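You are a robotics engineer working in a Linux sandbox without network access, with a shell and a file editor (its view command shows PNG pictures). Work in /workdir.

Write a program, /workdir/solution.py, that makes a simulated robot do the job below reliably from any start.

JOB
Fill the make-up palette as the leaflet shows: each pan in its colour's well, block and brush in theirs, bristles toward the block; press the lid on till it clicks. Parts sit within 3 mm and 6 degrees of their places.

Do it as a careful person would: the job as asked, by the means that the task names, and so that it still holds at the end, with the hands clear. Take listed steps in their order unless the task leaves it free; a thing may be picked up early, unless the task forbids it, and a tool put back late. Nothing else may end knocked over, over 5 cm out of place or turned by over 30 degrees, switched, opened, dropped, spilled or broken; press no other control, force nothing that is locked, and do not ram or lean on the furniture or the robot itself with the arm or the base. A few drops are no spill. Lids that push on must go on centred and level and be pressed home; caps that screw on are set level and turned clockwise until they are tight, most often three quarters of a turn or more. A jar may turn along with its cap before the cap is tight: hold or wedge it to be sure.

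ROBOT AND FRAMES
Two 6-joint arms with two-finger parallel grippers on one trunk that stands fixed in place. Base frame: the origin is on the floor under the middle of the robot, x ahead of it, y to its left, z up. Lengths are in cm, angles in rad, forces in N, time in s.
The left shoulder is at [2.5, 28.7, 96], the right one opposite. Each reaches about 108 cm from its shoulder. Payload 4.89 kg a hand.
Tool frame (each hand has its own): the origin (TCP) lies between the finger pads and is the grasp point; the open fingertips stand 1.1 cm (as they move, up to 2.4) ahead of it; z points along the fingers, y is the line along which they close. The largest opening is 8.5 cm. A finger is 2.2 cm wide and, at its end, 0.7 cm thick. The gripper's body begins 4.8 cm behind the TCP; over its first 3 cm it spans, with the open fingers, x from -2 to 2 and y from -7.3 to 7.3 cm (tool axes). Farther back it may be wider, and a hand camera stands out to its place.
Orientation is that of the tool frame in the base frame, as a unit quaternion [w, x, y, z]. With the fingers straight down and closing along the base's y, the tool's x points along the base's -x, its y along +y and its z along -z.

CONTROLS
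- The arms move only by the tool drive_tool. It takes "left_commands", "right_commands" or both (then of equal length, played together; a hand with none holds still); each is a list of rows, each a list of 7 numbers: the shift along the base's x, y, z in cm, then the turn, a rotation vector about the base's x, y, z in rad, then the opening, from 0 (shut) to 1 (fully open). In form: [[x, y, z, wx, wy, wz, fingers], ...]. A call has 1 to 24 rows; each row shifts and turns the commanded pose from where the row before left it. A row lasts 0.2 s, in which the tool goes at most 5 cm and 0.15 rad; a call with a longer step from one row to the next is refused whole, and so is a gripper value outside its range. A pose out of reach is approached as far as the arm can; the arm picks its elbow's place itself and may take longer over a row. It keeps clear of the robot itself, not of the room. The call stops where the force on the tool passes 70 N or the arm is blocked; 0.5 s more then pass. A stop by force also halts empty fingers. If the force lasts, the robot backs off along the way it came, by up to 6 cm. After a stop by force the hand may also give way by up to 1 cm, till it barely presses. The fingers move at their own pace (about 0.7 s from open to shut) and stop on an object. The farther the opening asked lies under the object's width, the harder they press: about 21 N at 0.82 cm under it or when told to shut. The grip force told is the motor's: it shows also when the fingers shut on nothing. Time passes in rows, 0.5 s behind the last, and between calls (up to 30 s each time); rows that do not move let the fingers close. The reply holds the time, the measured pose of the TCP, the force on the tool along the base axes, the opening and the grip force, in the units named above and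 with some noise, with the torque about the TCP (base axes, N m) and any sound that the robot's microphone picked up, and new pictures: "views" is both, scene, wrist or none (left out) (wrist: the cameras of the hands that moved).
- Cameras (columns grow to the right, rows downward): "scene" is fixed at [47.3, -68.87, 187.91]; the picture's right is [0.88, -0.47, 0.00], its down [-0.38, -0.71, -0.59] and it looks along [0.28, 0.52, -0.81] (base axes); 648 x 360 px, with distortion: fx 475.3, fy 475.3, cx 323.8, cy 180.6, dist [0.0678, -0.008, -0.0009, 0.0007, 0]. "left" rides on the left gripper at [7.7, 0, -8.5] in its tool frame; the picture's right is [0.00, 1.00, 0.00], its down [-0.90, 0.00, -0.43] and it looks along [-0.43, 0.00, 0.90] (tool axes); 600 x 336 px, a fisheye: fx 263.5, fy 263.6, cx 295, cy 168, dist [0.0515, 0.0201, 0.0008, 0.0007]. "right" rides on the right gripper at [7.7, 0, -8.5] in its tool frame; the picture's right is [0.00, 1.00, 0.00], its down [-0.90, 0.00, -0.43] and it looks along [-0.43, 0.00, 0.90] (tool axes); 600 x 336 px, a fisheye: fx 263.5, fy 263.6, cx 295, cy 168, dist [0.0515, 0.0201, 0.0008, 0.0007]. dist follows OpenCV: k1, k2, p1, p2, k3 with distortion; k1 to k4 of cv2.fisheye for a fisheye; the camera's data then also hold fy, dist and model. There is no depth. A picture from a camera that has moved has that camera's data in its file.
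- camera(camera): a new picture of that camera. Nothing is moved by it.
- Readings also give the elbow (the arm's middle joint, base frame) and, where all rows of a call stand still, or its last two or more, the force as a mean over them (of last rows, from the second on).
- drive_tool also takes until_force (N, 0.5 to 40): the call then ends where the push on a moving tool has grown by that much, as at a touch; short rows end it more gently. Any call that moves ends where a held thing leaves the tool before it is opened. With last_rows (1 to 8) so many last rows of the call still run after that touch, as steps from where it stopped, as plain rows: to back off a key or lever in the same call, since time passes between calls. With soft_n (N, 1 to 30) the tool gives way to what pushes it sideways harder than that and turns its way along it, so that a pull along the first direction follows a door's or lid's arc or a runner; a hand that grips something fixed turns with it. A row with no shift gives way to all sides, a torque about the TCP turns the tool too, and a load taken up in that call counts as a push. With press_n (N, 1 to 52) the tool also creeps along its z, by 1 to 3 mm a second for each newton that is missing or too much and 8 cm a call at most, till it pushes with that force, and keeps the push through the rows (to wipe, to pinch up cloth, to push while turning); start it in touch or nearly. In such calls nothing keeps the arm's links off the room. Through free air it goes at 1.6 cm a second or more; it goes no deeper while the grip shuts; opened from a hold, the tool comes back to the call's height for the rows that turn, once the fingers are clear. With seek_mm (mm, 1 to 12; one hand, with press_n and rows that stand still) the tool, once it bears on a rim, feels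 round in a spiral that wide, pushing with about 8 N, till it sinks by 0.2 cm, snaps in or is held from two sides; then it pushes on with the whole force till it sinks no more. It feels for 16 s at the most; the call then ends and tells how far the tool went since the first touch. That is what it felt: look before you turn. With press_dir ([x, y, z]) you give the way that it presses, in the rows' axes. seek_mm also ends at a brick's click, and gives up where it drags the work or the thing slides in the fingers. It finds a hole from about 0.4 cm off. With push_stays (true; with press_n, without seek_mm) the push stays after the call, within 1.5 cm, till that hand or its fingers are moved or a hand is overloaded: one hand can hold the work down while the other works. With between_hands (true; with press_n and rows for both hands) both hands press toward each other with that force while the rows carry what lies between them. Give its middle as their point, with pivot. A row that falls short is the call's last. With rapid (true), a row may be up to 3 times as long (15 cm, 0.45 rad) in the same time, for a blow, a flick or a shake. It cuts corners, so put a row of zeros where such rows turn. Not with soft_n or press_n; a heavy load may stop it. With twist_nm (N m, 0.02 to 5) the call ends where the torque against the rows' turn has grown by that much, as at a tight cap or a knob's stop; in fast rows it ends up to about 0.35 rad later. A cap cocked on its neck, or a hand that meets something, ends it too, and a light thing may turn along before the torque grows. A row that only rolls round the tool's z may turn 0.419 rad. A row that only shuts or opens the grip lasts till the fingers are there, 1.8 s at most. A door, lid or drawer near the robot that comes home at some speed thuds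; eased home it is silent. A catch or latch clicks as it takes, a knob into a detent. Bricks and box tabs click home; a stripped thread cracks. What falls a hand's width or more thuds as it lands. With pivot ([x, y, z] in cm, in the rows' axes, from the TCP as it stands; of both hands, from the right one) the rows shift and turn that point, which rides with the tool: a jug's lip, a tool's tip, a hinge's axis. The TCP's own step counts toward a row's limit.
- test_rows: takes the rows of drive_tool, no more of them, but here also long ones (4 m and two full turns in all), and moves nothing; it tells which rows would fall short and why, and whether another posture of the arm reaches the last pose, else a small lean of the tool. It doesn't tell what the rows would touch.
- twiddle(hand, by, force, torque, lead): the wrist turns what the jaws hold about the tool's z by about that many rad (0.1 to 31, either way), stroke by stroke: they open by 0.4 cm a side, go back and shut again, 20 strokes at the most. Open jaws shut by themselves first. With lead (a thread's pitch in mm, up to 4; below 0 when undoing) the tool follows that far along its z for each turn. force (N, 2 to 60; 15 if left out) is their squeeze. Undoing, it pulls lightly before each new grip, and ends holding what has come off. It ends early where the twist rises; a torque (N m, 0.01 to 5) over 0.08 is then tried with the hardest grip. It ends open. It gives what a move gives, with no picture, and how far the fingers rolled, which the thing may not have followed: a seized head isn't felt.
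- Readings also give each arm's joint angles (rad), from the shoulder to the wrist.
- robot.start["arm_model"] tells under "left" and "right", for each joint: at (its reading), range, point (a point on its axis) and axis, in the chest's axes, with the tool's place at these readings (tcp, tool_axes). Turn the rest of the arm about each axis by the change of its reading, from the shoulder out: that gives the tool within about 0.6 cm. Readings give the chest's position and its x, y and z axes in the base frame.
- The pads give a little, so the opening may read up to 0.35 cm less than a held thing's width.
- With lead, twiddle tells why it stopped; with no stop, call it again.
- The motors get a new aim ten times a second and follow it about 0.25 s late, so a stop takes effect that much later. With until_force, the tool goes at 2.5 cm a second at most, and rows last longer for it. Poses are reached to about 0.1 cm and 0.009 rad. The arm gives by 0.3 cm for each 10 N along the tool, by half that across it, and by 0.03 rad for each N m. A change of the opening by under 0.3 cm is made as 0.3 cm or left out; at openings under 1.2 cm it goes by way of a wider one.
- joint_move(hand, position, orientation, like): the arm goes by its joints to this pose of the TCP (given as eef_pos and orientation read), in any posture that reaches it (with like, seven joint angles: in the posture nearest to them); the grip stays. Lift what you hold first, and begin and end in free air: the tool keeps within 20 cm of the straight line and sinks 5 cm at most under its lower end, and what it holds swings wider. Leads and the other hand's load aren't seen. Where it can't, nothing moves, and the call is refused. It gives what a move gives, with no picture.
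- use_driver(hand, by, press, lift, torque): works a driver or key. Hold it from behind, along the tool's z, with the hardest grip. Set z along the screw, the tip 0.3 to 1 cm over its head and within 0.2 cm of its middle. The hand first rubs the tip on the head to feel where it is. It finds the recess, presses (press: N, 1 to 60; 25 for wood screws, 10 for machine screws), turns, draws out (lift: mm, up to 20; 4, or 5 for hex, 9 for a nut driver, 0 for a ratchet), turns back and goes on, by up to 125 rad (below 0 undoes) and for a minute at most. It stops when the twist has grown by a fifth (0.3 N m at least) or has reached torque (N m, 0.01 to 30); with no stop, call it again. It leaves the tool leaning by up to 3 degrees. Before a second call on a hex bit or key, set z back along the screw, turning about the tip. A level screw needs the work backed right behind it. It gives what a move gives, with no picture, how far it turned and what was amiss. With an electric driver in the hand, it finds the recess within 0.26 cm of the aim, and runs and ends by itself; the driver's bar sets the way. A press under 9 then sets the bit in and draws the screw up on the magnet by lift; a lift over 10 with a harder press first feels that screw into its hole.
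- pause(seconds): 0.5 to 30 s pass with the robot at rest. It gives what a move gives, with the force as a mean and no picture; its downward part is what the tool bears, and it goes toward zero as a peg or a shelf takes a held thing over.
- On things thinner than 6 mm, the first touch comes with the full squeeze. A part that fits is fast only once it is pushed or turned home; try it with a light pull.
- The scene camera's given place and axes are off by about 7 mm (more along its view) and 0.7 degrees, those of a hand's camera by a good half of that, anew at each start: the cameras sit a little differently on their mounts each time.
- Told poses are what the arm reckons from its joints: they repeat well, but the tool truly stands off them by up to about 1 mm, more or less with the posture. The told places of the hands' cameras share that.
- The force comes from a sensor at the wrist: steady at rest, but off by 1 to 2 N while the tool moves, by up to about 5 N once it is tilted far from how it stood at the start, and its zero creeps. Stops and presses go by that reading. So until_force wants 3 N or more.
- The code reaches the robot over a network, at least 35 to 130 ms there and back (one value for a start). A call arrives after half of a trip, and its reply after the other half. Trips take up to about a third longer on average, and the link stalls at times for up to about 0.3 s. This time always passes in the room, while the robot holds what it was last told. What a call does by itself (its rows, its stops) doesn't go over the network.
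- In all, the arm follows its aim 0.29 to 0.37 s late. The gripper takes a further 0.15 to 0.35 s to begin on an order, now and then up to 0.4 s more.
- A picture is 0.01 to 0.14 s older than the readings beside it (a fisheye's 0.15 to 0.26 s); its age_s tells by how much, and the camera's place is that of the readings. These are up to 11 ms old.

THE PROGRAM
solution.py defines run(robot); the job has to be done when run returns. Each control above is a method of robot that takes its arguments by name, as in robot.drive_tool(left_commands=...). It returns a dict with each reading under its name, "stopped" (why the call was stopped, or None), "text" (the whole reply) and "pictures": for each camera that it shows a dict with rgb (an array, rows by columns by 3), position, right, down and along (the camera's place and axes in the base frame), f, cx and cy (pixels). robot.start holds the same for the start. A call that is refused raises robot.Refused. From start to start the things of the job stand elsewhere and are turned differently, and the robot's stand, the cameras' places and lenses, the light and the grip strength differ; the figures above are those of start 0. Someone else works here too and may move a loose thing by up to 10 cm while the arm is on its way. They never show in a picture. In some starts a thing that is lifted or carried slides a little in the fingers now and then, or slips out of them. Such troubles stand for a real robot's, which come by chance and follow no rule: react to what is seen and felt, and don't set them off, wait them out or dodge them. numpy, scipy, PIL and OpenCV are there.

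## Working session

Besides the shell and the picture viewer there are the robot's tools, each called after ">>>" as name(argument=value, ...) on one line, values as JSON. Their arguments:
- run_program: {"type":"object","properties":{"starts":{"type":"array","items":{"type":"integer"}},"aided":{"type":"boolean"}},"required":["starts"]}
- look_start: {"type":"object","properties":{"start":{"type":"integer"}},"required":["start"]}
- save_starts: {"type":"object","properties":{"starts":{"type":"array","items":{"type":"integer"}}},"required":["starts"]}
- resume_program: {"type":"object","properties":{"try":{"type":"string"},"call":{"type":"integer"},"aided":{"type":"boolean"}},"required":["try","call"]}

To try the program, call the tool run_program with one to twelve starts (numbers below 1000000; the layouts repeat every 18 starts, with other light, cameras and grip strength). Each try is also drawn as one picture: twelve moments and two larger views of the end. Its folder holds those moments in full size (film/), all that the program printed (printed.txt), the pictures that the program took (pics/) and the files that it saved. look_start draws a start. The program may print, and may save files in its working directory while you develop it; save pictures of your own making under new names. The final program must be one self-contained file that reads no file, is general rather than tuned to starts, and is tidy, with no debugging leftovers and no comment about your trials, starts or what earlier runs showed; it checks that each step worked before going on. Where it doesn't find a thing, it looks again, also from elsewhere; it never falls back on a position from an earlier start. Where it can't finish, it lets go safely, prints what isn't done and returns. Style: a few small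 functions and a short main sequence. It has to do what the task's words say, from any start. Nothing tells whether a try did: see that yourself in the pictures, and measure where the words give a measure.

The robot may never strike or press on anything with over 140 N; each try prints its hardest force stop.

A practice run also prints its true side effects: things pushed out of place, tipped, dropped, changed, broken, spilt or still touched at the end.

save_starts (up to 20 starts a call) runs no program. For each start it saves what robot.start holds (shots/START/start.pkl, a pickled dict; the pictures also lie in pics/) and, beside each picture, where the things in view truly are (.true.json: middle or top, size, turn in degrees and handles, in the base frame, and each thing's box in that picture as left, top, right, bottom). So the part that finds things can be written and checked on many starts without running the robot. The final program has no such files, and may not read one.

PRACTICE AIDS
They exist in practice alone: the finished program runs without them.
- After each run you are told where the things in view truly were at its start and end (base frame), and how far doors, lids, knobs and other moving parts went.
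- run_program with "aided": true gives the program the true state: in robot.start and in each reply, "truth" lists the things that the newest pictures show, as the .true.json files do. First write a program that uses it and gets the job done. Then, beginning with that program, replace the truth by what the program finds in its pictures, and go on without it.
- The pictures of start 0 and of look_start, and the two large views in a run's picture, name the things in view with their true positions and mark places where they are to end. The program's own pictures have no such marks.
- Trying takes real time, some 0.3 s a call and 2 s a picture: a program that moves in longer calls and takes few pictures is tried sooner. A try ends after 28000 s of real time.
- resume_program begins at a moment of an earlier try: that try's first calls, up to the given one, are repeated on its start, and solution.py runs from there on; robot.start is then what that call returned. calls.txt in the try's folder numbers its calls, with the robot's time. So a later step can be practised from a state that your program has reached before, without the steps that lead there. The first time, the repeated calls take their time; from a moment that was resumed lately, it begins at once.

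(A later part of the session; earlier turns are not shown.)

```bash
cd /workdir/src; cat dev.py; wc -l *.py | tail -40; ls /workdir
```

```text
import pickle, traceback
DEV = {'t': 0, 'n': 0, 'truth': {}, 'out': []}
np.set_printoptions(suppress=True, linewidth=200)
def mstr(m): return f"{m[:3,3].round(2)} {np.degrees(Rotation.from_matrix(m[:3,:3]).as_rotvec()).round(1)}"
def pstr(p): return f"{p[:3,3].round(2)} yaw {yaw_of(p):.1f} lean {lean_of(p):.0f}"
def log(*a):
    line = f"{DEV['n']:3d} {DEV['t']:4.0f}s " + ' '.join(map(str, a))
    if DEV.get('live'): open('log.txt', 'a').write(line + '\n')
    elif not DEV.get('quiet'): print(line)
def desc(m):
    a = m.arm.angles(m.source @ m.grip.skew @ m.grip.tool); b = m.arm.angles(m.target @ m.grip.tool)
    return f"{m.arm.side[0].upper()}{a[1]:.0f}/{a[0]:.0f}>{b[0]:.0f}c{m.cost:.1f}" + ('w' if m.grip.width > 5 else '') + (f'[tw{yaw_of(m.grip.skew):.0f} ro{lean_of(m.grip.skew):.0f}]' if not np.allclose(m.grip.skew, np.eye(4)) else '') + ('' if m.final else ' relay' if np.allclose(m.grip.tip, np.eye(4)) else f' ROLL{b[1]:.0f}')
def terr(name, pose):
    t = DEV['truth'].get(name)
    if not t or name == 'leaflet': return ''
    mid = apply(pose, (1.1 * (name == 'brush'), 0, 0 if name in ('lid', 'case') else SIZE[name][2] / 2))
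    e = mid - t['centre']
    if name in ('lid', 'case'): e[2] = pose[2, 3] - t['foot_top_z'][0]
    return f"E{e.round(2)} {wrap(yaw_of(pose) - t['yaw'] - 90 * (name == 'brush'), SAME_AFTER.get(name, 180)):.0f}" + (f" tilt{t['tilt']}" if t['tilt'] else '')
class Recorder:
    def __init__(s, robot):
        s.robot, s.start, s.Refused = robot, robot.start, robot.Refused
        DEV['live'] = type(robot).__name__ != 'Replay'
        s.note('start', {}, robot.start)
    def note(s, name, kw, r):
        DEV['t'] = r.get('time_s', DEV['t'])
        for t in r.get('truth') or []:
            DEV['truth'][t['name'].replace(' pan', '').replace('palette ', '').replace('blending ', '').replace('lip ', '').replace(' refill', '')] = t
        if DEV['live']:
            slim = {**r, 'pictures': {k: {**p, 'rgb': None} for k, p in (r.get('pictures') or {}).items()}}
            pickle.dump((name, kw, slim), open('calls.pkl', 'ab'))
    def __getattr__(s, name):
        def call(**kw):
            r = getattr(s.robot, name)(**kw); DEV['n'] += 1; s.note(name, kw, r)
            if r.get('heard'): log('HEARD', r['heard'])
            return r
        return call

DROPS = {}; DEV.update(abort=5, only=['green', 'brush'], topple=1)
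def sabotage(move, goal):
    """practice only: let the thing fall at some point over the case"""
    arm, scene = move.arm, move.arm.scene
    if not move.final or not DROPS.get(move.name): return
    rng = DEV.setdefault('rng', np.random.default_rng(int(abs(scene.poses['case'][0, 3]) * 1e4)))
    if rng.random() > DROPS.pop(move.name): return
    arm.partner.park()
    poses = arm.route(goal, HEADROOM + 1.5 * (move.name == 'lid'))
    over = [i for i, p in enumerate(poses) if scene.within(p[:3, 3], ['case', 'lid'], 8 if move.name == 'lid' else 1.5) and i > 1]
    k = rng.choice(over); rows = []
    poses = [arm.pose()] + poses[:k + 2]
    for i, (before, after) in enumerate(zip(poses, poses[1:])):
        spin = Rotation.from_matrix(after[:3, :3] @ before[:3, :3].T).as_rotvec()
        rows.append([*(after - before)[:3, 3].tolist(), *spin.tolist(), arm.opening if i < k - 1 else (move.grip.width + 0.6) / FULL_OPENING])
    log('NOTE drop', move.name, k, len(poses))
    for i in range(0, len(rows), 24): arm.reading = arm.robot.drive_tool(**{arm.side + '_commands': rows[i:i + 24]})
    arm.opening = rows[-1][6]
    check_hold(move)
  126 a_base.py
   38 arm.py
  442 b_see.py
  229 c_scene.py
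  174 d_arm.py
   57 dev.py
  134 e_plan.py
  370 f_steps.py
 1570 total
built.py
cal0.py
data
e1.py
e2.py
e3.py
e4.py
e5.py
e6.py
e7.py
e8.py
ed.py
geo.py
lg.py
lib0.py
lib1.py
m1.py
m2.py
m3.py
mk.py
pics
rp.py
runs
shots
solution.py
src
src_013
src_014
src_016
src_017
start0
sv.py
t1.py
t10.py
t11.py
t12.py
t13.py
t14.py
t15.py
t16.py
t17.py
t18.py
t19.py
t2.py
t20.py
t21.py
t22.py
t23.py
t24.py
t25.py
t26.py
t27.py
t28.py
t29.py
t3.py
t30.py
t31.py
t32.py
t33.py
t34.py
t35.py
t36.py
t37.py
t38.py
t39.py
t4.py
t40.py
t41.py
t42.py
t43.py
t44.py
t45.py
t46.py
t47.py
t48.py
t49.py
t5.py
t50.py
t51.py
t52.py
t6.py
t7.py
t8.py
t9.py
tl.py
tmp
vw.py
```

```bash
cd /workdir/src; cat a_base.py b_see.py
```

```text
"""Fill the make-up palette as its leaflet shows and press the lid on.

Lengths are in cm and angles in degrees. A pose is a 4x4 matrix; a thing's own
frame has its origin in the middle of its underside.
"""
import itertools
from collections import Counter, defaultdict, namedtuple
from contextlib import suppress
from functools import cache

import cv2
import numpy as np
from scipy.ndimage import gaussian_filter1d, grey_closing, maximum_filter, minimum_filter
from scipy.optimize import least_squares
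from scipy.spatial.transform import Rotation

# ----------------------------------------------------------------- the things

LEAFLET_ROWS = (('black', 'brown', 'beige', 'white'),
                ('pink', 'red', 'orange', 'yellow'),
                ('purple', 'blue', 'teal', 'green'))
PANS = [name for row in LEAFLET_ROWS for name in row]
PARTS = PANS + ['brush', 'block']
TRAYS = ['left tray', 'right tray']
SIZE = {**dict.fromkeys(PANS, (2.8, 2.8, 1.3)), **dict.fromkeys(TRAYS, (16, 24, 1.27)),
        'block': (4, 4, 1.5), 'brush': (5, 1, 1.2), 'case': (24.4, 15.2, 1.2), 'lid': (24.4, 15.2, 2.4)}
PLATE_TOP, PLATE_HALF, WELL_FLOOR, WELL_PLAY = 1.2, (11.85, 7.27), 0.7, 0.07
# Places in the case's frame: x, y, z and yaw. The brush's bristles point along its own x.
SEAT = {name: (3.8 - 4.4 * i, 4.4 - 4.4 * j, WELL_FLOOR, 0)
        for j, row in enumerate(LEAFLET_ROWS) for i, name in enumerate(row)}
SEAT.update(block=(8.6, 3.8, WELL_FLOOR, 0), brush=(8.6, -3.42, PLATE_TOP, 90), lid=(0, 0, 0.8, 0))
SAME_AFTER = {**dict.fromkeys(PANS + ['block'], 90), 'lid': 180, 'brush': 360}
PEGS, PEG_HALF, PEG_TOP = list(itertools.product((7.9, 9.3), (-1.3, -4.7))), (0.3, 0.3), 2.0
# How far above its place a thing stops if it misses the opening.
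RIM = {**dict.fromkeys(PANS + ['block'], PLATE_TOP - WELL_FLOOR), 'brush': PEG_TOP - PLATE_TOP, 'lid': 0.5}
BRISTLE_TIP = 4.7
HANDLE_HALF, HANDLE_TOP = (2.5, 0.5), 3.75
TRAY_FLOOR, TRAY_WALL = 0.4, 0.4
WALLS = [((side * 7.8, 0), (0.4, 22, 1.27)) for side in (-1, 1)] + [((0, side * 11.8), (14, 0.4, 1.27)) for side in (-1, 1)]
LEAFLET_HALF_WIDTH, LEAFLET_LEAN = 21, 20
USUAL_TABLE = 74.0

# Red, green and blue as a share of the case's light plate.
COLOUR = {'black': (0.30, 0.31, 0.32), 'brown': (0.54, 0.39, 0.31), 'beige': (0.88, 0.76, 0.62),
          'white': (1.10, 1.14, 1.15), 'pink': (1.04, 0.74, 0.89), 'red': (0.86, 0.34, 0.37),
          'orange': (1.03, 0.63, 0.34), 'yellow': (0.96, 0.84, 0.30), 'purple': (0.64, 0.46, 0.88),
          'blue': (0.35, 0.50, 0.91), 'teal': (0.31, 0.69, 0.70), 'green': (0.43, 0.80, 0.46),
          'block': (1.05, 0.99, 0.86), 'bristles': (0.76, 0.55, 0.37), 'handle': (0.41, 0.34, 0.41)}


# ------------------------------------------------------------------- geometry

def turn(axis, angle):
    return Rotation.from_euler(axis, angle, degrees=True).as_matrix()


def frame(place=(0, 0, 0), axes=np.eye(3)):
    pose = np.eye(4)
    pose[:3, :3], pose[:3, 3] = axes, place
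    return pose


def flat(x, y, z, yaw=0):
    return frame((x, y, z), turn('z', yaw))


def nudge(step):
    """The pose of a shift and a rotation vector."""
    return frame(step[:3], Rotation.from_rotvec(step[3:6]).as_matrix())


def apply(pose, points):
    return np.asarray(points, float) @ pose[:3, :3].T + pose[:3, 3]


def inverse(pose):
    return frame(-pose[:3, 3] @ pose[:3, :3], pose[:3, :3].T)


def yaw_of(pose):
    return np.degrees(np.arctan2(pose[1, 0] - pose[0, 1], pose[0, 0] + pose[1, 1]))


def lean_of(pose):
    return np.degrees(np.arccos(min(pose[2, 2], 1)))


def distance(one, other):
    """Between two poses, in plan."""
    return np.linalg.norm(one[:2, 3] - other[:2, 3])


def wrap(angle, period=360):
    return (angle + period / 2) % period - period / 2


def grid(half_x, half_y, step):
    """Points of a plane, as an array of rows (y) by columns (x) by 3."""
    nx, ny = round(half_x / step), round(half_y / step)
    x, y = np.meshgrid(np.arange(-nx, nx + 1) * step, np.arange(-ny, ny + 1) * step)
    return np.dstack([x, y, np.zeros_like(x)])


def outside(points, half, centre=(0, 0)):
    """How far points lie outside a rectangle, in plan; negative within."""
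    over = np.abs(points[..., :2] - centre) - half[:2]
    return np.linalg.norm(np.maximum(over, 0), axis=-1) + np.minimum(over.max(-1), 0)


def rectangle(centre, half, spacing, corner=0.3, sign=1):
    """Points along a level rectangle's sides, each with its outward normal: n by 6."""
    edges = []
    for across, side in itertools.product((0, 1), (-1, 1)):
        reach = half[1 - across] - corner
        for along in np.linspace(-reach, reach, max(2, round(2 * reach / spacing) + 1)):
            edge = np.r_[centre, 0., 0, 0]
            edge[across] += side * half[across]
            edge[1 - across] += along
            edge[3 + across] = side * sign
            edges.append(edge)
    return np.array(edges)


def tip_length(gap):
    """How far the fingertips stand ahead of the TCP."""
    return np.interp(gap, (2.8, 4.3, 6.5, 8.5), (2.37, 2.19, 1.75, 1.05))
# ------------------------------------------------------------------- pictures

class View:
    """A picture with its camera. `mount` is the error of the camera's seat, `white` the plate's colour."""

    def __init__(self, picture, mount=np.eye(4), white=200, tool=None, gap=0):
        self.lens, self.mount, self.white, self.tool, self.gap = picture, mount, white, tool, gap
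        self.rgb = picture['rgb'].astype(np.float32)
        self.told = frame(picture['position'], np.array([picture[k] for k in ('right', 'down', 'along')]).T)

    def eye(self):
        return (self.told @ self.mount)[:3, 3]

    def spot(self, height):
        """The point at this height that the camera looks at."""
        return self.eye() + self.told[:3, 2] * (height - self.eye()[2]) / self.told[2, 2]

    def pixels(self, points):
        x, y, z = np.moveaxis(apply(inverse(self.told @ self.mount), points), -1, 0)
        lens, k = self.lens, self.lens['dist']
        if lens.get('model') == 'fisheye':
            radius = np.hypot(x, y) + 1e-9
            angle = np.minimum(np.arctan2(radius, z), 1.5)
            scale = angle * np.polyval([*k[::-1], 1], angle ** 2) / radius
            u, v = x * scale, y * scale
        else:
            x, y = x / z, y / z
            square = x * x + y * y
            scale = np.polyval([k[4], k[1], k[0], 1], np.minimum(square, 2))
            u = x * scale + 2 * k[2] * x * y + k[3] * (square + 2 * x * x)
            v = y * scale + 2 * k[3] * x * y + k[2] * (square + 2 * y * y)
        return np.stack([lens['f'] * u + lens['cx'], lens['fy'] * v + lens['cy']], -1)

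    def sample(self, pixels):
        where = pixels.astype(np.float32).reshape(len(pixels), -1, 2)
        colours = cv2.remap(self.rgb, where, None, cv2.INTER_CUBIC, borderMode=cv2.BORDER_REPLICATE)
        return ((np.maximum(colours, 0) + 8) / self.white).astype(np.float32).reshape(*pixels.shape[:-1], 3)

    def colours(self, points):
        return self.sample(self.pixels(points))

    def sees(self, points):
        """Which points lie in the picture and not behind the camera's own fingers."""
        pixels, size = self.pixels(points), np.array(self.rgb.shape[1::-1])
        seen = ((pixels > 3) & (pixels < size - 4)).all(-1) & (np.linalg.norm(pixels - size / 2, axis=-1) < 305)
        if self.tool is None:
            return seen
        eye = apply(inverse(self.tool), self.eye())
        ray = apply(inverse(self.tool), points) - eye
        for face in (1.2, -1.2):
            share = (face - eye[0]) / np.minimum(ray[..., 0], -1e-6)
            side = np.abs(eye[1] + share * ray[..., 1]) - self.gap / 2
            back = tip_length(self.gap) + 0.15 - eye[2] - share * ray[..., 2]
            finger = (back > 0) & (side > -0.15) & (side < 1.1 + 0.35 * back)
            seen &= ~((share < 1) & (finger | (back > np.where(side < 0, 4.4, 3.7))))
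        return seen


def likeness(colours, name, richer=0.3):
    """From 1 for a named colour in any usual light to 0 for another one. Cameras differ in saturation by `richer`."""
    change, tint = np.log(colours / COLOUR[name]), np.log(COLOUR[name]) - np.log(COLOUR[name]).mean()
    shade = change.mean(-1)
    hue = change - shade[..., None]
    excused = (richer * hue @ tint) ** 2 / (richer ** 2 * tint @ tint + 0.09 ** 2)
    return np.exp(-0.5 * (((hue ** 2).sum(-1) - excused) / 0.09 ** 2 + (shade / 0.5) ** 2))


def colour_name(colour):
    return max(PANS, key=lambda name: likeness(colour, name))


def warmth(colours):
    """About 0 on white things and 1 on the wooden table."""
    return np.log(colours[..., 0] / colours[..., 2]) / 0.4


# -------------------------------------------------------------- fitting edges
# Each of the first functions turns colour profiles, taken across an edge from
# within, into a signal that rises where the edge lies.

def darker(profiles):
    return -profiles.mean(-1)


def lighter(profiles):
    return np.minimum(profiles.mean(-1), 0.6)


def warmer(profiles):
    return 0.3 * np.clip(warmth(profiles), 0, 1)


def dark_line(profiles):
    shade = np.log(profiles.mean(-1))
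    return 0.25 * np.cumsum(np.maximum(grey_closing(shade, (1, 29)) - shade, 0), axis=1)


def leaving(colour):
    """The edge of a face of this colour, whatever lies beyond it."""
    def signal(profiles):
        shaded = 0.4 * colour + 0.6 * profiles[:, :profiles.shape[1] // 3].mean(1, keepdims=True)
        change = np.log((profiles + 0.15) / (shaded + 0.15))
        return 0.3 * np.tanh(np.linalg.norm(change - 0.4 * change.mean(-1, keepdims=True), axis=-1) / 0.36)
    return signal


def find_edges(view, pose, edges, signal, reach):
    """Look up to `reach` to either side of a model's edge points for the edge in the picture.

    Gives the model's points that were found, their pixels and the edge's normals there.
    """
    points, normals = apply(pose, edges[:, :3]), edges[:, 3:] @ pose[:3, :3].T
    at = view.pixels(points)
    along = view.pixels(points + 0.01 * np.cross(pose[:3, 2], normals)) - at
    along /= np.linalg.norm(along, axis=1, keepdims=True) + 1e-12
    across = along[:, ::-1] * (1, -1)
    scale = ((view.pixels(points + 0.01 * normals) - at) * across).sum(1) / 0.01
    across *= np.sign(scale)[:, None]
    limit = np.clip(reach * np.abs(scale), 2, 25)
    steps = np.arange(-limit.max() - 5, limit.max() + 5, 0.25)
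    lines = at[:, None] + steps[:, None] * across[:, None]
    profiles = sum(view.sample(lines + k * along[:, None]) for k in (-1.5, 0, 1.5)) / 3
    slope = 4 * gaussian_filter1d(signal(profiles), 2.0, axis=1, order=1)
    peaks = (slope == maximum_filter(slope, (1, 5))) & (np.abs(steps) <= limit[:, None])
    best, rows = np.where(peaks, slope, 0).argmax(1).clip(1, len(steps) - 2), np.arange(len(at))
    before, top, after = (slope[rows, best + k] for k in (-1, 0, 1))
    offset = steps[best] + 0.125 * (before - after) / np.minimum(before - 2 * top + after, -1e-6)
    good = peaks[rows, best] & (top > 0.012) & view.sees(points)
    return edges[good, :3], (at + offset[:, None] * across)[good], across[good]


def misfit(view, pose, found):
    """How far, in pixels, the found edges lie outside the model's."""
    points, pixels, normals = found
    return ((pixels - view.pixels(apply(pose, points))) * normals).sum(1)


LEVEL = np.array([1, 1, 0, 0, 0, 0.3])
SPACE = np.array([1, 1, 1, 0.3, 0.3, 0.3])
UNROLLED = np.array([1, 1, 1, 0, 0.3, 0.3])
IN_FINGERS = np.array([0.2, 0.06, 0.03, 0.003, 0.02, 0.003])


def fit(views, guess, model, reaches, doubt=LEVEL):
    """Move a model until its edges lie on the pictures'. Gives its pose and the share that fits.

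    `model(view, pose)` lists edges with their signals. `doubt` is how far the guess may be off in
    its three shifts and three turns (rad). Blur makes all edges seem a little farther in or out;
    that much is fitted along.
    """
    x = np.zeros(7)
    for reach in reaches:
        pose = guess @ nudge(x[:6] * doubt)
        wanted = [(view, edges, signal) for view in views for edges, signal in model(view, pose)]
        found = [(view, find_edges(view, pose, edges, signal, reach)) for view, edges, signal in wanted]

        def errors(x):
            return np.concatenate([misfit(view, guess @ nudge(x[:6] * doubt), hits) - x[6] for view, hits in found])

        x = least_squares(lambda x: np.r_[soften(errors(x), 0.4 + 3 * reach), x], x).x
    pose = guess @ nudge(x[:6] * doubt)
    visible = sum(max(view.sees(apply(pose, edges[:, :3])).sum(), 0.3 * len(edges)) for view, edges, _ in wanted)
    return pose, (np.abs(errors(x)) < 1.2).sum() / visible


def soften(errors, scale):
    """Residuals whose squares grow only slowly beyond `scale`, so that strays count little."""
    return np.sign(errors) * scale * np.sqrt(np.log1p((errors / scale) ** 2))


# --------------------------------------------------------------------- models

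def silhouette(view, pose, half, bottom, top, spacing, corner):
    """A box's outline: the foot of the sides that face the camera and the top of the others."""
    edges = rectangle((0, 0, top), half, spacing, corner)
    edges[((apply(inverse(pose), view.eye()) - edges[:, :3]) * edges[:, 3:]).sum(1) > 0, 2] = bottom
    return edges


def face_colour(view, pose, height):
    return np.median(view.colours(apply(pose, grid(0.7, 0.7, 0.1) + (0, 0, height))), axis=(0, 1))


def pan_model(view, pose):
    return [(rectangle((0, 0, 1.3), (1.315, 1.315), 0.2), leaving(face_colour(view, pose, 1.3)))]


def block_model(view, pose):
    return [(rectangle((0, 0, 1.42), (1.9, 1.9), 0.25, 0.5), leaving(face_colour(view, pose, 1.5)))]


def brush_model(view, pose):
    """The dark handle; at the bristles' end the ferrule hides its foot."""
    edges = silhouette(view, pose, (2.48, 0.48), 0.05, 1.15, 0.2, 0.2)
    edges[(edges[:, 3] > 0) & (edges[:, 2] < 1), 2] = 1
    return [(edges, lighter)]


def lid_model(view, pose):
    return [(rectangle((0, 0, 0.1), (12.15, 7.55), 0.4, 1.3), dark_line),
            (silhouette(view, pose, HANDLE_HALF, 2.45, HANDLE_TOP - 0.05, 0.15, 0.25), lighter)]


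def tray_model(view, pose):
    return [(silhouette(view, pose, (8, 12), 0.3, 1.2, 0.5, 1.8), warmer)]


def case_model(filled=()):
    """The light plate's outline and its empty wells."""
    edges = [rectangle((0, 0, PLATE_TOP), PLATE_HALF, 0.6, corner=1.2)]
    for name in PANS + ['block']:
        if name not in filled:
            half = (SIZE[name][0] + WELL_PLAY) / 2
            edges.append(rectangle((*SEAT[name][:2], PLATE_TOP), (half, half), 0.5, corner=0.4, sign=-1))
    return lambda view, pose: [(np.vstack(edges), darker)]


def held_model(name):
    """Between the fingers a top's sides lie in shade, so the outline of the side toward the camera stands in."""
    def model(view, pose):
        (rim, top), = MODEL[name](view, pose)
        half, near = SIZE[name][0] / 2, np.sign(apply(inverse(pose), view.eye())[0])
        flanks = np.array([(near * (half - 0.1), side * view.gap / 2, z, 0, side, 0)
                           for side in (-1, 1) for z in np.linspace(0.25, 0.9, 7)])
        if name == 'brush':
            return [(rim if view.gap > 2 else np.vstack([rim[(rim[:, 0] * near > 2.1) | (rim[:, 3] != 0)], flanks]), top)]
        front = leaving(np.median(view.colours(apply(pose, grid(0, 0.9, 0.2) + (near * half, 0, 0.45))), axis=(0, 1)))
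        if name in PANS:
            return [(rim[rim[:, 3] != 0], top), (flanks, front)]
        foot = rectangle((0, 0, 0.06), (half - 0.06, half), 0.2, 0.6)
        return [(rim[rim[:, 3] == -near], top), (np.vstack([foot[foot[:, 3] == near], flanks]), front)]
    return lid_model if name == 'lid' else model


def unhidden(model, boxes):
    """A model without the edges that lie behind these boxes, each given as pose and size."""
    def shown(view, points):
        free = np.ones(len(points), bool)
        for pose, size in boxes:
            start, eye = apply(inverse(pose), points), apply(inverse(pose), view.eye())
            shares = (np.array([[(-0.5, -0.5, 0)], [(0.5, 0.5, 1)]]) * size - start) / (eye - start + 1e-9)
            free &= np.maximum(shares.min(0).max(1), 0) >= shares.max(0).min(1)
        return free

    return lambda view, pose: [(rest, signal) for edges, signal in model(view, pose)
                               if len(rest := edges[shown(view, apply(pose, edges[:, :3]))])]


MODEL = {**dict.fromkeys(PANS, pan_model), **dict.fromkeys(TRAYS, tray_model),
         'block': block_model, 'brush': brush_model, 'lid': lid_model}


# ------------------------------------------------------------------ searching

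def plane(centre, half, height, step):
    return grid(*half, step) + (*centre[:2], height)


def spun(image, yaw, flags=0):
    """A map of the table turned about its middle."""
    size = np.array(image.shape[1::-1])
    spin = cv2.getRotationMatrix2D(tuple((size - 1) / 2), float(yaw), 1)
    return cv2.warpAffine(image, spin, tuple(size), flags=cv2.INTER_LINEAR | flags, borderMode=cv2.BORDER_REPLICATE)


def search(views, points, skip, maps, patterns, yaws, height):
    """Slide and turn patterns over a level plane as the views show it. Gives the best score and pose.

    `maps(colours)` gives one map for each of `patterns(local points)`. A pattern is a pair of masks:
    where its map should be high and where low. `skip` marks points that belong to other things.
    `height` is that of the plane above the thing's underside.
    """
    step = points[0, 1, 0] - points[0, 0, 0]
    seen = [view.sees(points) & ~skip for view in views]
    layers = sum(np.array(maps(view.colours(points))) * mask for view, mask in zip(views, seen))
    layers, known = np.float32(layers / np.maximum(sum(seen), 1)), np.float32(sum(seen) > 0)
    around = grid(23, 23, step)
    radius = np.linalg.norm(around[np.any(patterns(around), axis=(0, 1))], axis=-1).max()
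    kernels = [[np.float32(mask / mask.sum()) for mask in masks] for masks in patterns(grid(radius, radius, step))]

    def mean(layer, kernel):
        total, share = (cv2.filter2D(image, -1, kernel, borderType=cv2.BORDER_CONSTANT) for image in (layer, known))
        return total / np.maximum(share, 1e-3), share

    best = -1, None
    for yaw in yaws:
        score = 1
        for layer, pair in zip(layers, kernels):
            (high, share), (low, other) = (mean(layer, spun(kernel, -yaw)) for kernel in pair)
            score = score * np.maximum(high - low, 0) * np.clip(np.minimum(share, other) / 0.8, 0, 1) ** 2
        if score.max() > best[0]:
            best = score.max(), flat(*points.reshape(-1, 3)[score.argmax()] - (0, 0, height), yaw)
    return best


def search_case(view, points, yaws):
    """The best match of the light plate with its dark wells and rim, as score and pose."""
    step = points[0, 1, 0] - points[0, 0, 0]
    shade, seen = view.colours(points).min(-1), view.sees(points)
    shade[~seen] = np.median(shade)
    shade -= cv2.GaussianBlur(shade, (0, 0), 3 / step)
    local = grid(14.5, 14.5, step)
    rim = outside(local, PLATE_HALF)
    wells = np.min([outside(local, np.array(SIZE[name]) / 2, SEAT[name][:2]) for name in PANS + ['block']], axis=0)
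    plate, inside = cv2.GaussianBlur(np.float32((rim < 0) & (wells > 0)), (0, 0), 1), rim < 0.3
    pattern, best = (plate - plate[inside].mean()) * inside, (-1, None)
    for yaw in yaws:
        match, energy = (cv2.filter2D(image, -1, spun(np.float32(kernel), -yaw), borderType=cv2.BORDER_CONSTANT)
                         for image, kernel in ((shade, pattern), (shade ** 2, inside)))
        score = match / np.sqrt((energy + 0.003 * inside.sum()) * (pattern ** 2).sum())
        if score.max() > best[0]:
            best = score.max(), flat(*points.reshape(-1, 3)[score.argmax()] - (0, 0, PLATE_TOP), yaw)
    return best


def wood(colours):
    return np.clip(warmth(colours), 0, 1)


def search_tray(views, points, skip):
    def patterns(local):
        rim = outside(local, (8, 12))
        return [((rim > 0) & (rim < 1.5), (rim < 0) & (rim > -1.5))]

    return search(views, points, skip, lambda colours: [wood(colours)], patterns, range(-90, 90, 3), 1.0)


def search_leaflet(views, points, skip):
    """The leaflet's foot is a long line with wood before it and beside both ends. Its x points back."""
    def patterns(local):
        back, along = local[..., 0], local[..., 1]
        front, foot, span = np.abs(back + 0.6) < 0.6, np.abs(back - 0.6) < 0.6, np.abs(along) < LEAFLET_HALF_WIDTH
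        ends = [np.abs(along - side * LEAFLET_HALF_WIDTH) < 2 for side in (-1, 1)]
        return [(front & span, foot & span)] + [(foot & end & ~span, foot & end & span) for end in ends]

    score, pose = search(views, points, skip, lambda colours: [wood(colours)] * 3, patterns, range(-20, 21), 0)
    return score ** (1 / 3), pose


def darkness(colours):
    """How much darker than their surroundings narrow things are; glints on them don't count."""
    shade = minimum_filter(np.log(colours.mean(-1)), 3)
    return np.clip(grey_closing(shade, 17) - shade, 0, 0.8)


def search_brush(views, points, skip):
    def patterns(local):
        handle, tuft = outside(local, (2.4, 0.45)), outside(local, (0.5, 0.35), (BRISTLE_TIP - 0.6, 0))
        return [(handle < 0, (handle > 0.6) & (handle < 1.4)), (tuft < 0, (tuft > 0.4) & (tuft < 1))]

    return search(views, points, skip, lambda colours: [darkness(colours), likeness(colours, 'bristles', 0)],
                  patterns, range(-180, 180, 8), mark('brush'))


def search_lid(views, points, skip):
    """The clear lid is found by its purple handle."""
    def patterns(local):
        handle = outside(local, HANDLE_HALF)
        return [(handle < 0, (handle > 0.6) & (handle < 1.6))] * 2

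    return search(views, points, skip, lambda colours: [darkness(colours), likeness(colours, 'handle')],
                  patterns, range(-90, 90, 3), mark('lid'))


def squareness(shade, size):
    """High in the middle of an upright square, `size` pixels wide, with four edges and a plain inside."""
    length, inner, sides = round(0.75 * size), (round(0.68 * size),) * 2, []
    for axis in (0, 1):
        mean = cv2.blur(shade, (1, length) if axis else (length, 1))
        slope = np.linalg.norm(np.roll(mean, 1, axis) - np.roll(mean, -1, axis), axis=-1)
        slope = maximum_filter(slope, (1, 3) if axis else (3, 1))
        sides += [np.roll(slope, side * round(size / 2), axis) for side in (-1, 1)]
    edge = 4 / sum(1 / (side + 1e-3) for side in sides)
    spread = np.sqrt(np.maximum(cv2.blur(shade ** 2, inner) - cv2.blur(shade, inner) ** 2, 0).sum(-1))
    return edge / (edge + 0.1 + 2 * spread)


def search_squares(views, points, skip, names):
    """For each of these pans, or for the block: the best square of its colour, as name, score and pose."""
    size = round(0.96 * SIZE[names[0]][0] / (points[0, 1, 0] - points[0, 0, 0]))
    seen = np.float32([view.sees(points) for view in views])
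    weights = (seen + 1e-3)[..., None] / (seen + 1e-3).sum(0)[..., None]
    colours, yaws = sum(view.colours(points) * weight for view, weight in zip(views, weights)), np.arange(-45, 45, 6)
    shade = np.log(colours + 0.06)
    scores = np.array([spun(squareness(spun(shade, yaw), size), yaw, cv2.WARP_INVERSE_MAP) for yaw in yaws])
    whole = cv2.blur(seen.max(0), (size, size), borderType=cv2.BORDER_CONSTANT) > 0.97
    best, face = scores.max(0) * whole * ~skip, cv2.blur(colours, (size // 2,) * 2)
    for name in names:
        score = best * np.sqrt(likeness(face, name))
        row, column = np.unravel_index(score.argmax(), score.shape)
        yaw = yaws[scores[:, row, column].argmax()]
        yield name, score[row, column], flat(*points[row, column] - (0, 0, SIZE[name][2]), yaw)


def candidates(views, centre, half, names, skip):
    """Likely places of things that lie on a level plane about `centre`, as name, score and pose."""
    for group in ([name for name in names if name in PANS], ['block'], ['brush'], ['lid']):
        if group and group[0] in names:
            finder = {'brush': search_brush, 'lid': search_lid}.get(group[0])
            points = plane(centre, half, centre[2] + mark(group[0]), 0.2 if finder else 0.1)
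            if finder:
                score, pose = finder(views, points, skip(points))
                yield group[0], 2 * score, pose
            else:
                yield from search_squares(views, points, skip(points), group)


def mark(name):
    """The height of what a search goes by: the brush's middle, the lid's handle and the others' top."""
    return {'brush': SIZE['brush'][2] / 2, 'lid': HANDLE_TOP - 0.3}.get(name, SIZE[name][2])


def calibrate(views, case):
    """Fit a hand camera's mount to several of its pictures of the empty case, whose height is known.

    Gives the mount, the case's pose and the views that agree.
    """
    model, found = case_model(), {}
    near = plane(case[:3, 3], (16, 16), case[2, 3] + PLATE_TOP, 0.25)
    for view in views:
        view.mount = np.eye(4)
        guess = search_case(view, near, yaw_of(case) + np.arange(-3, 4))[1]
        pose, share = fit([view], guess, model, (0.6, 0.4, 0.2), SPACE)
        if share > 0.7 and distance(pose, case) < 2.2:
            found[view] = find_edges(view, pose, *model(view, pose)[0], 0.15)

    def errors(x):
        for view in views:
            view.mount = nudge(x[:6])
        return [misfit(view, case @ flat(x[6], x[7], 0, x[8]), hits) - x[9] for view, hits in found.items()]

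    def residuals(x):
        return np.concatenate(errors(x) + [x * (1, 1, 1, 50, 50, 50, 0.01, 0.01, 0.01, 1)])

    x = least_squares(residuals, least_squares(residuals, np.zeros(10)).x, loss='cauchy', f_scale=0.6).x
    agreeing = [view for view, misses in zip(found, errors(x)) if np.median(np.abs(misses)) < 0.7]
    return nudge(x[:6]), case @ flat(x[6], x[7], 0, x[8]), agreeing


def plate_colour(views, case):
    points = apply(case, rectangle((0, 0, PLATE_TOP), (11.35, 6.7), 0.5)[:, :3])
    return np.median(np.vstack([(view.colours(points) * view.white)[view.sees(points)] for view in views]), axis=0)
```

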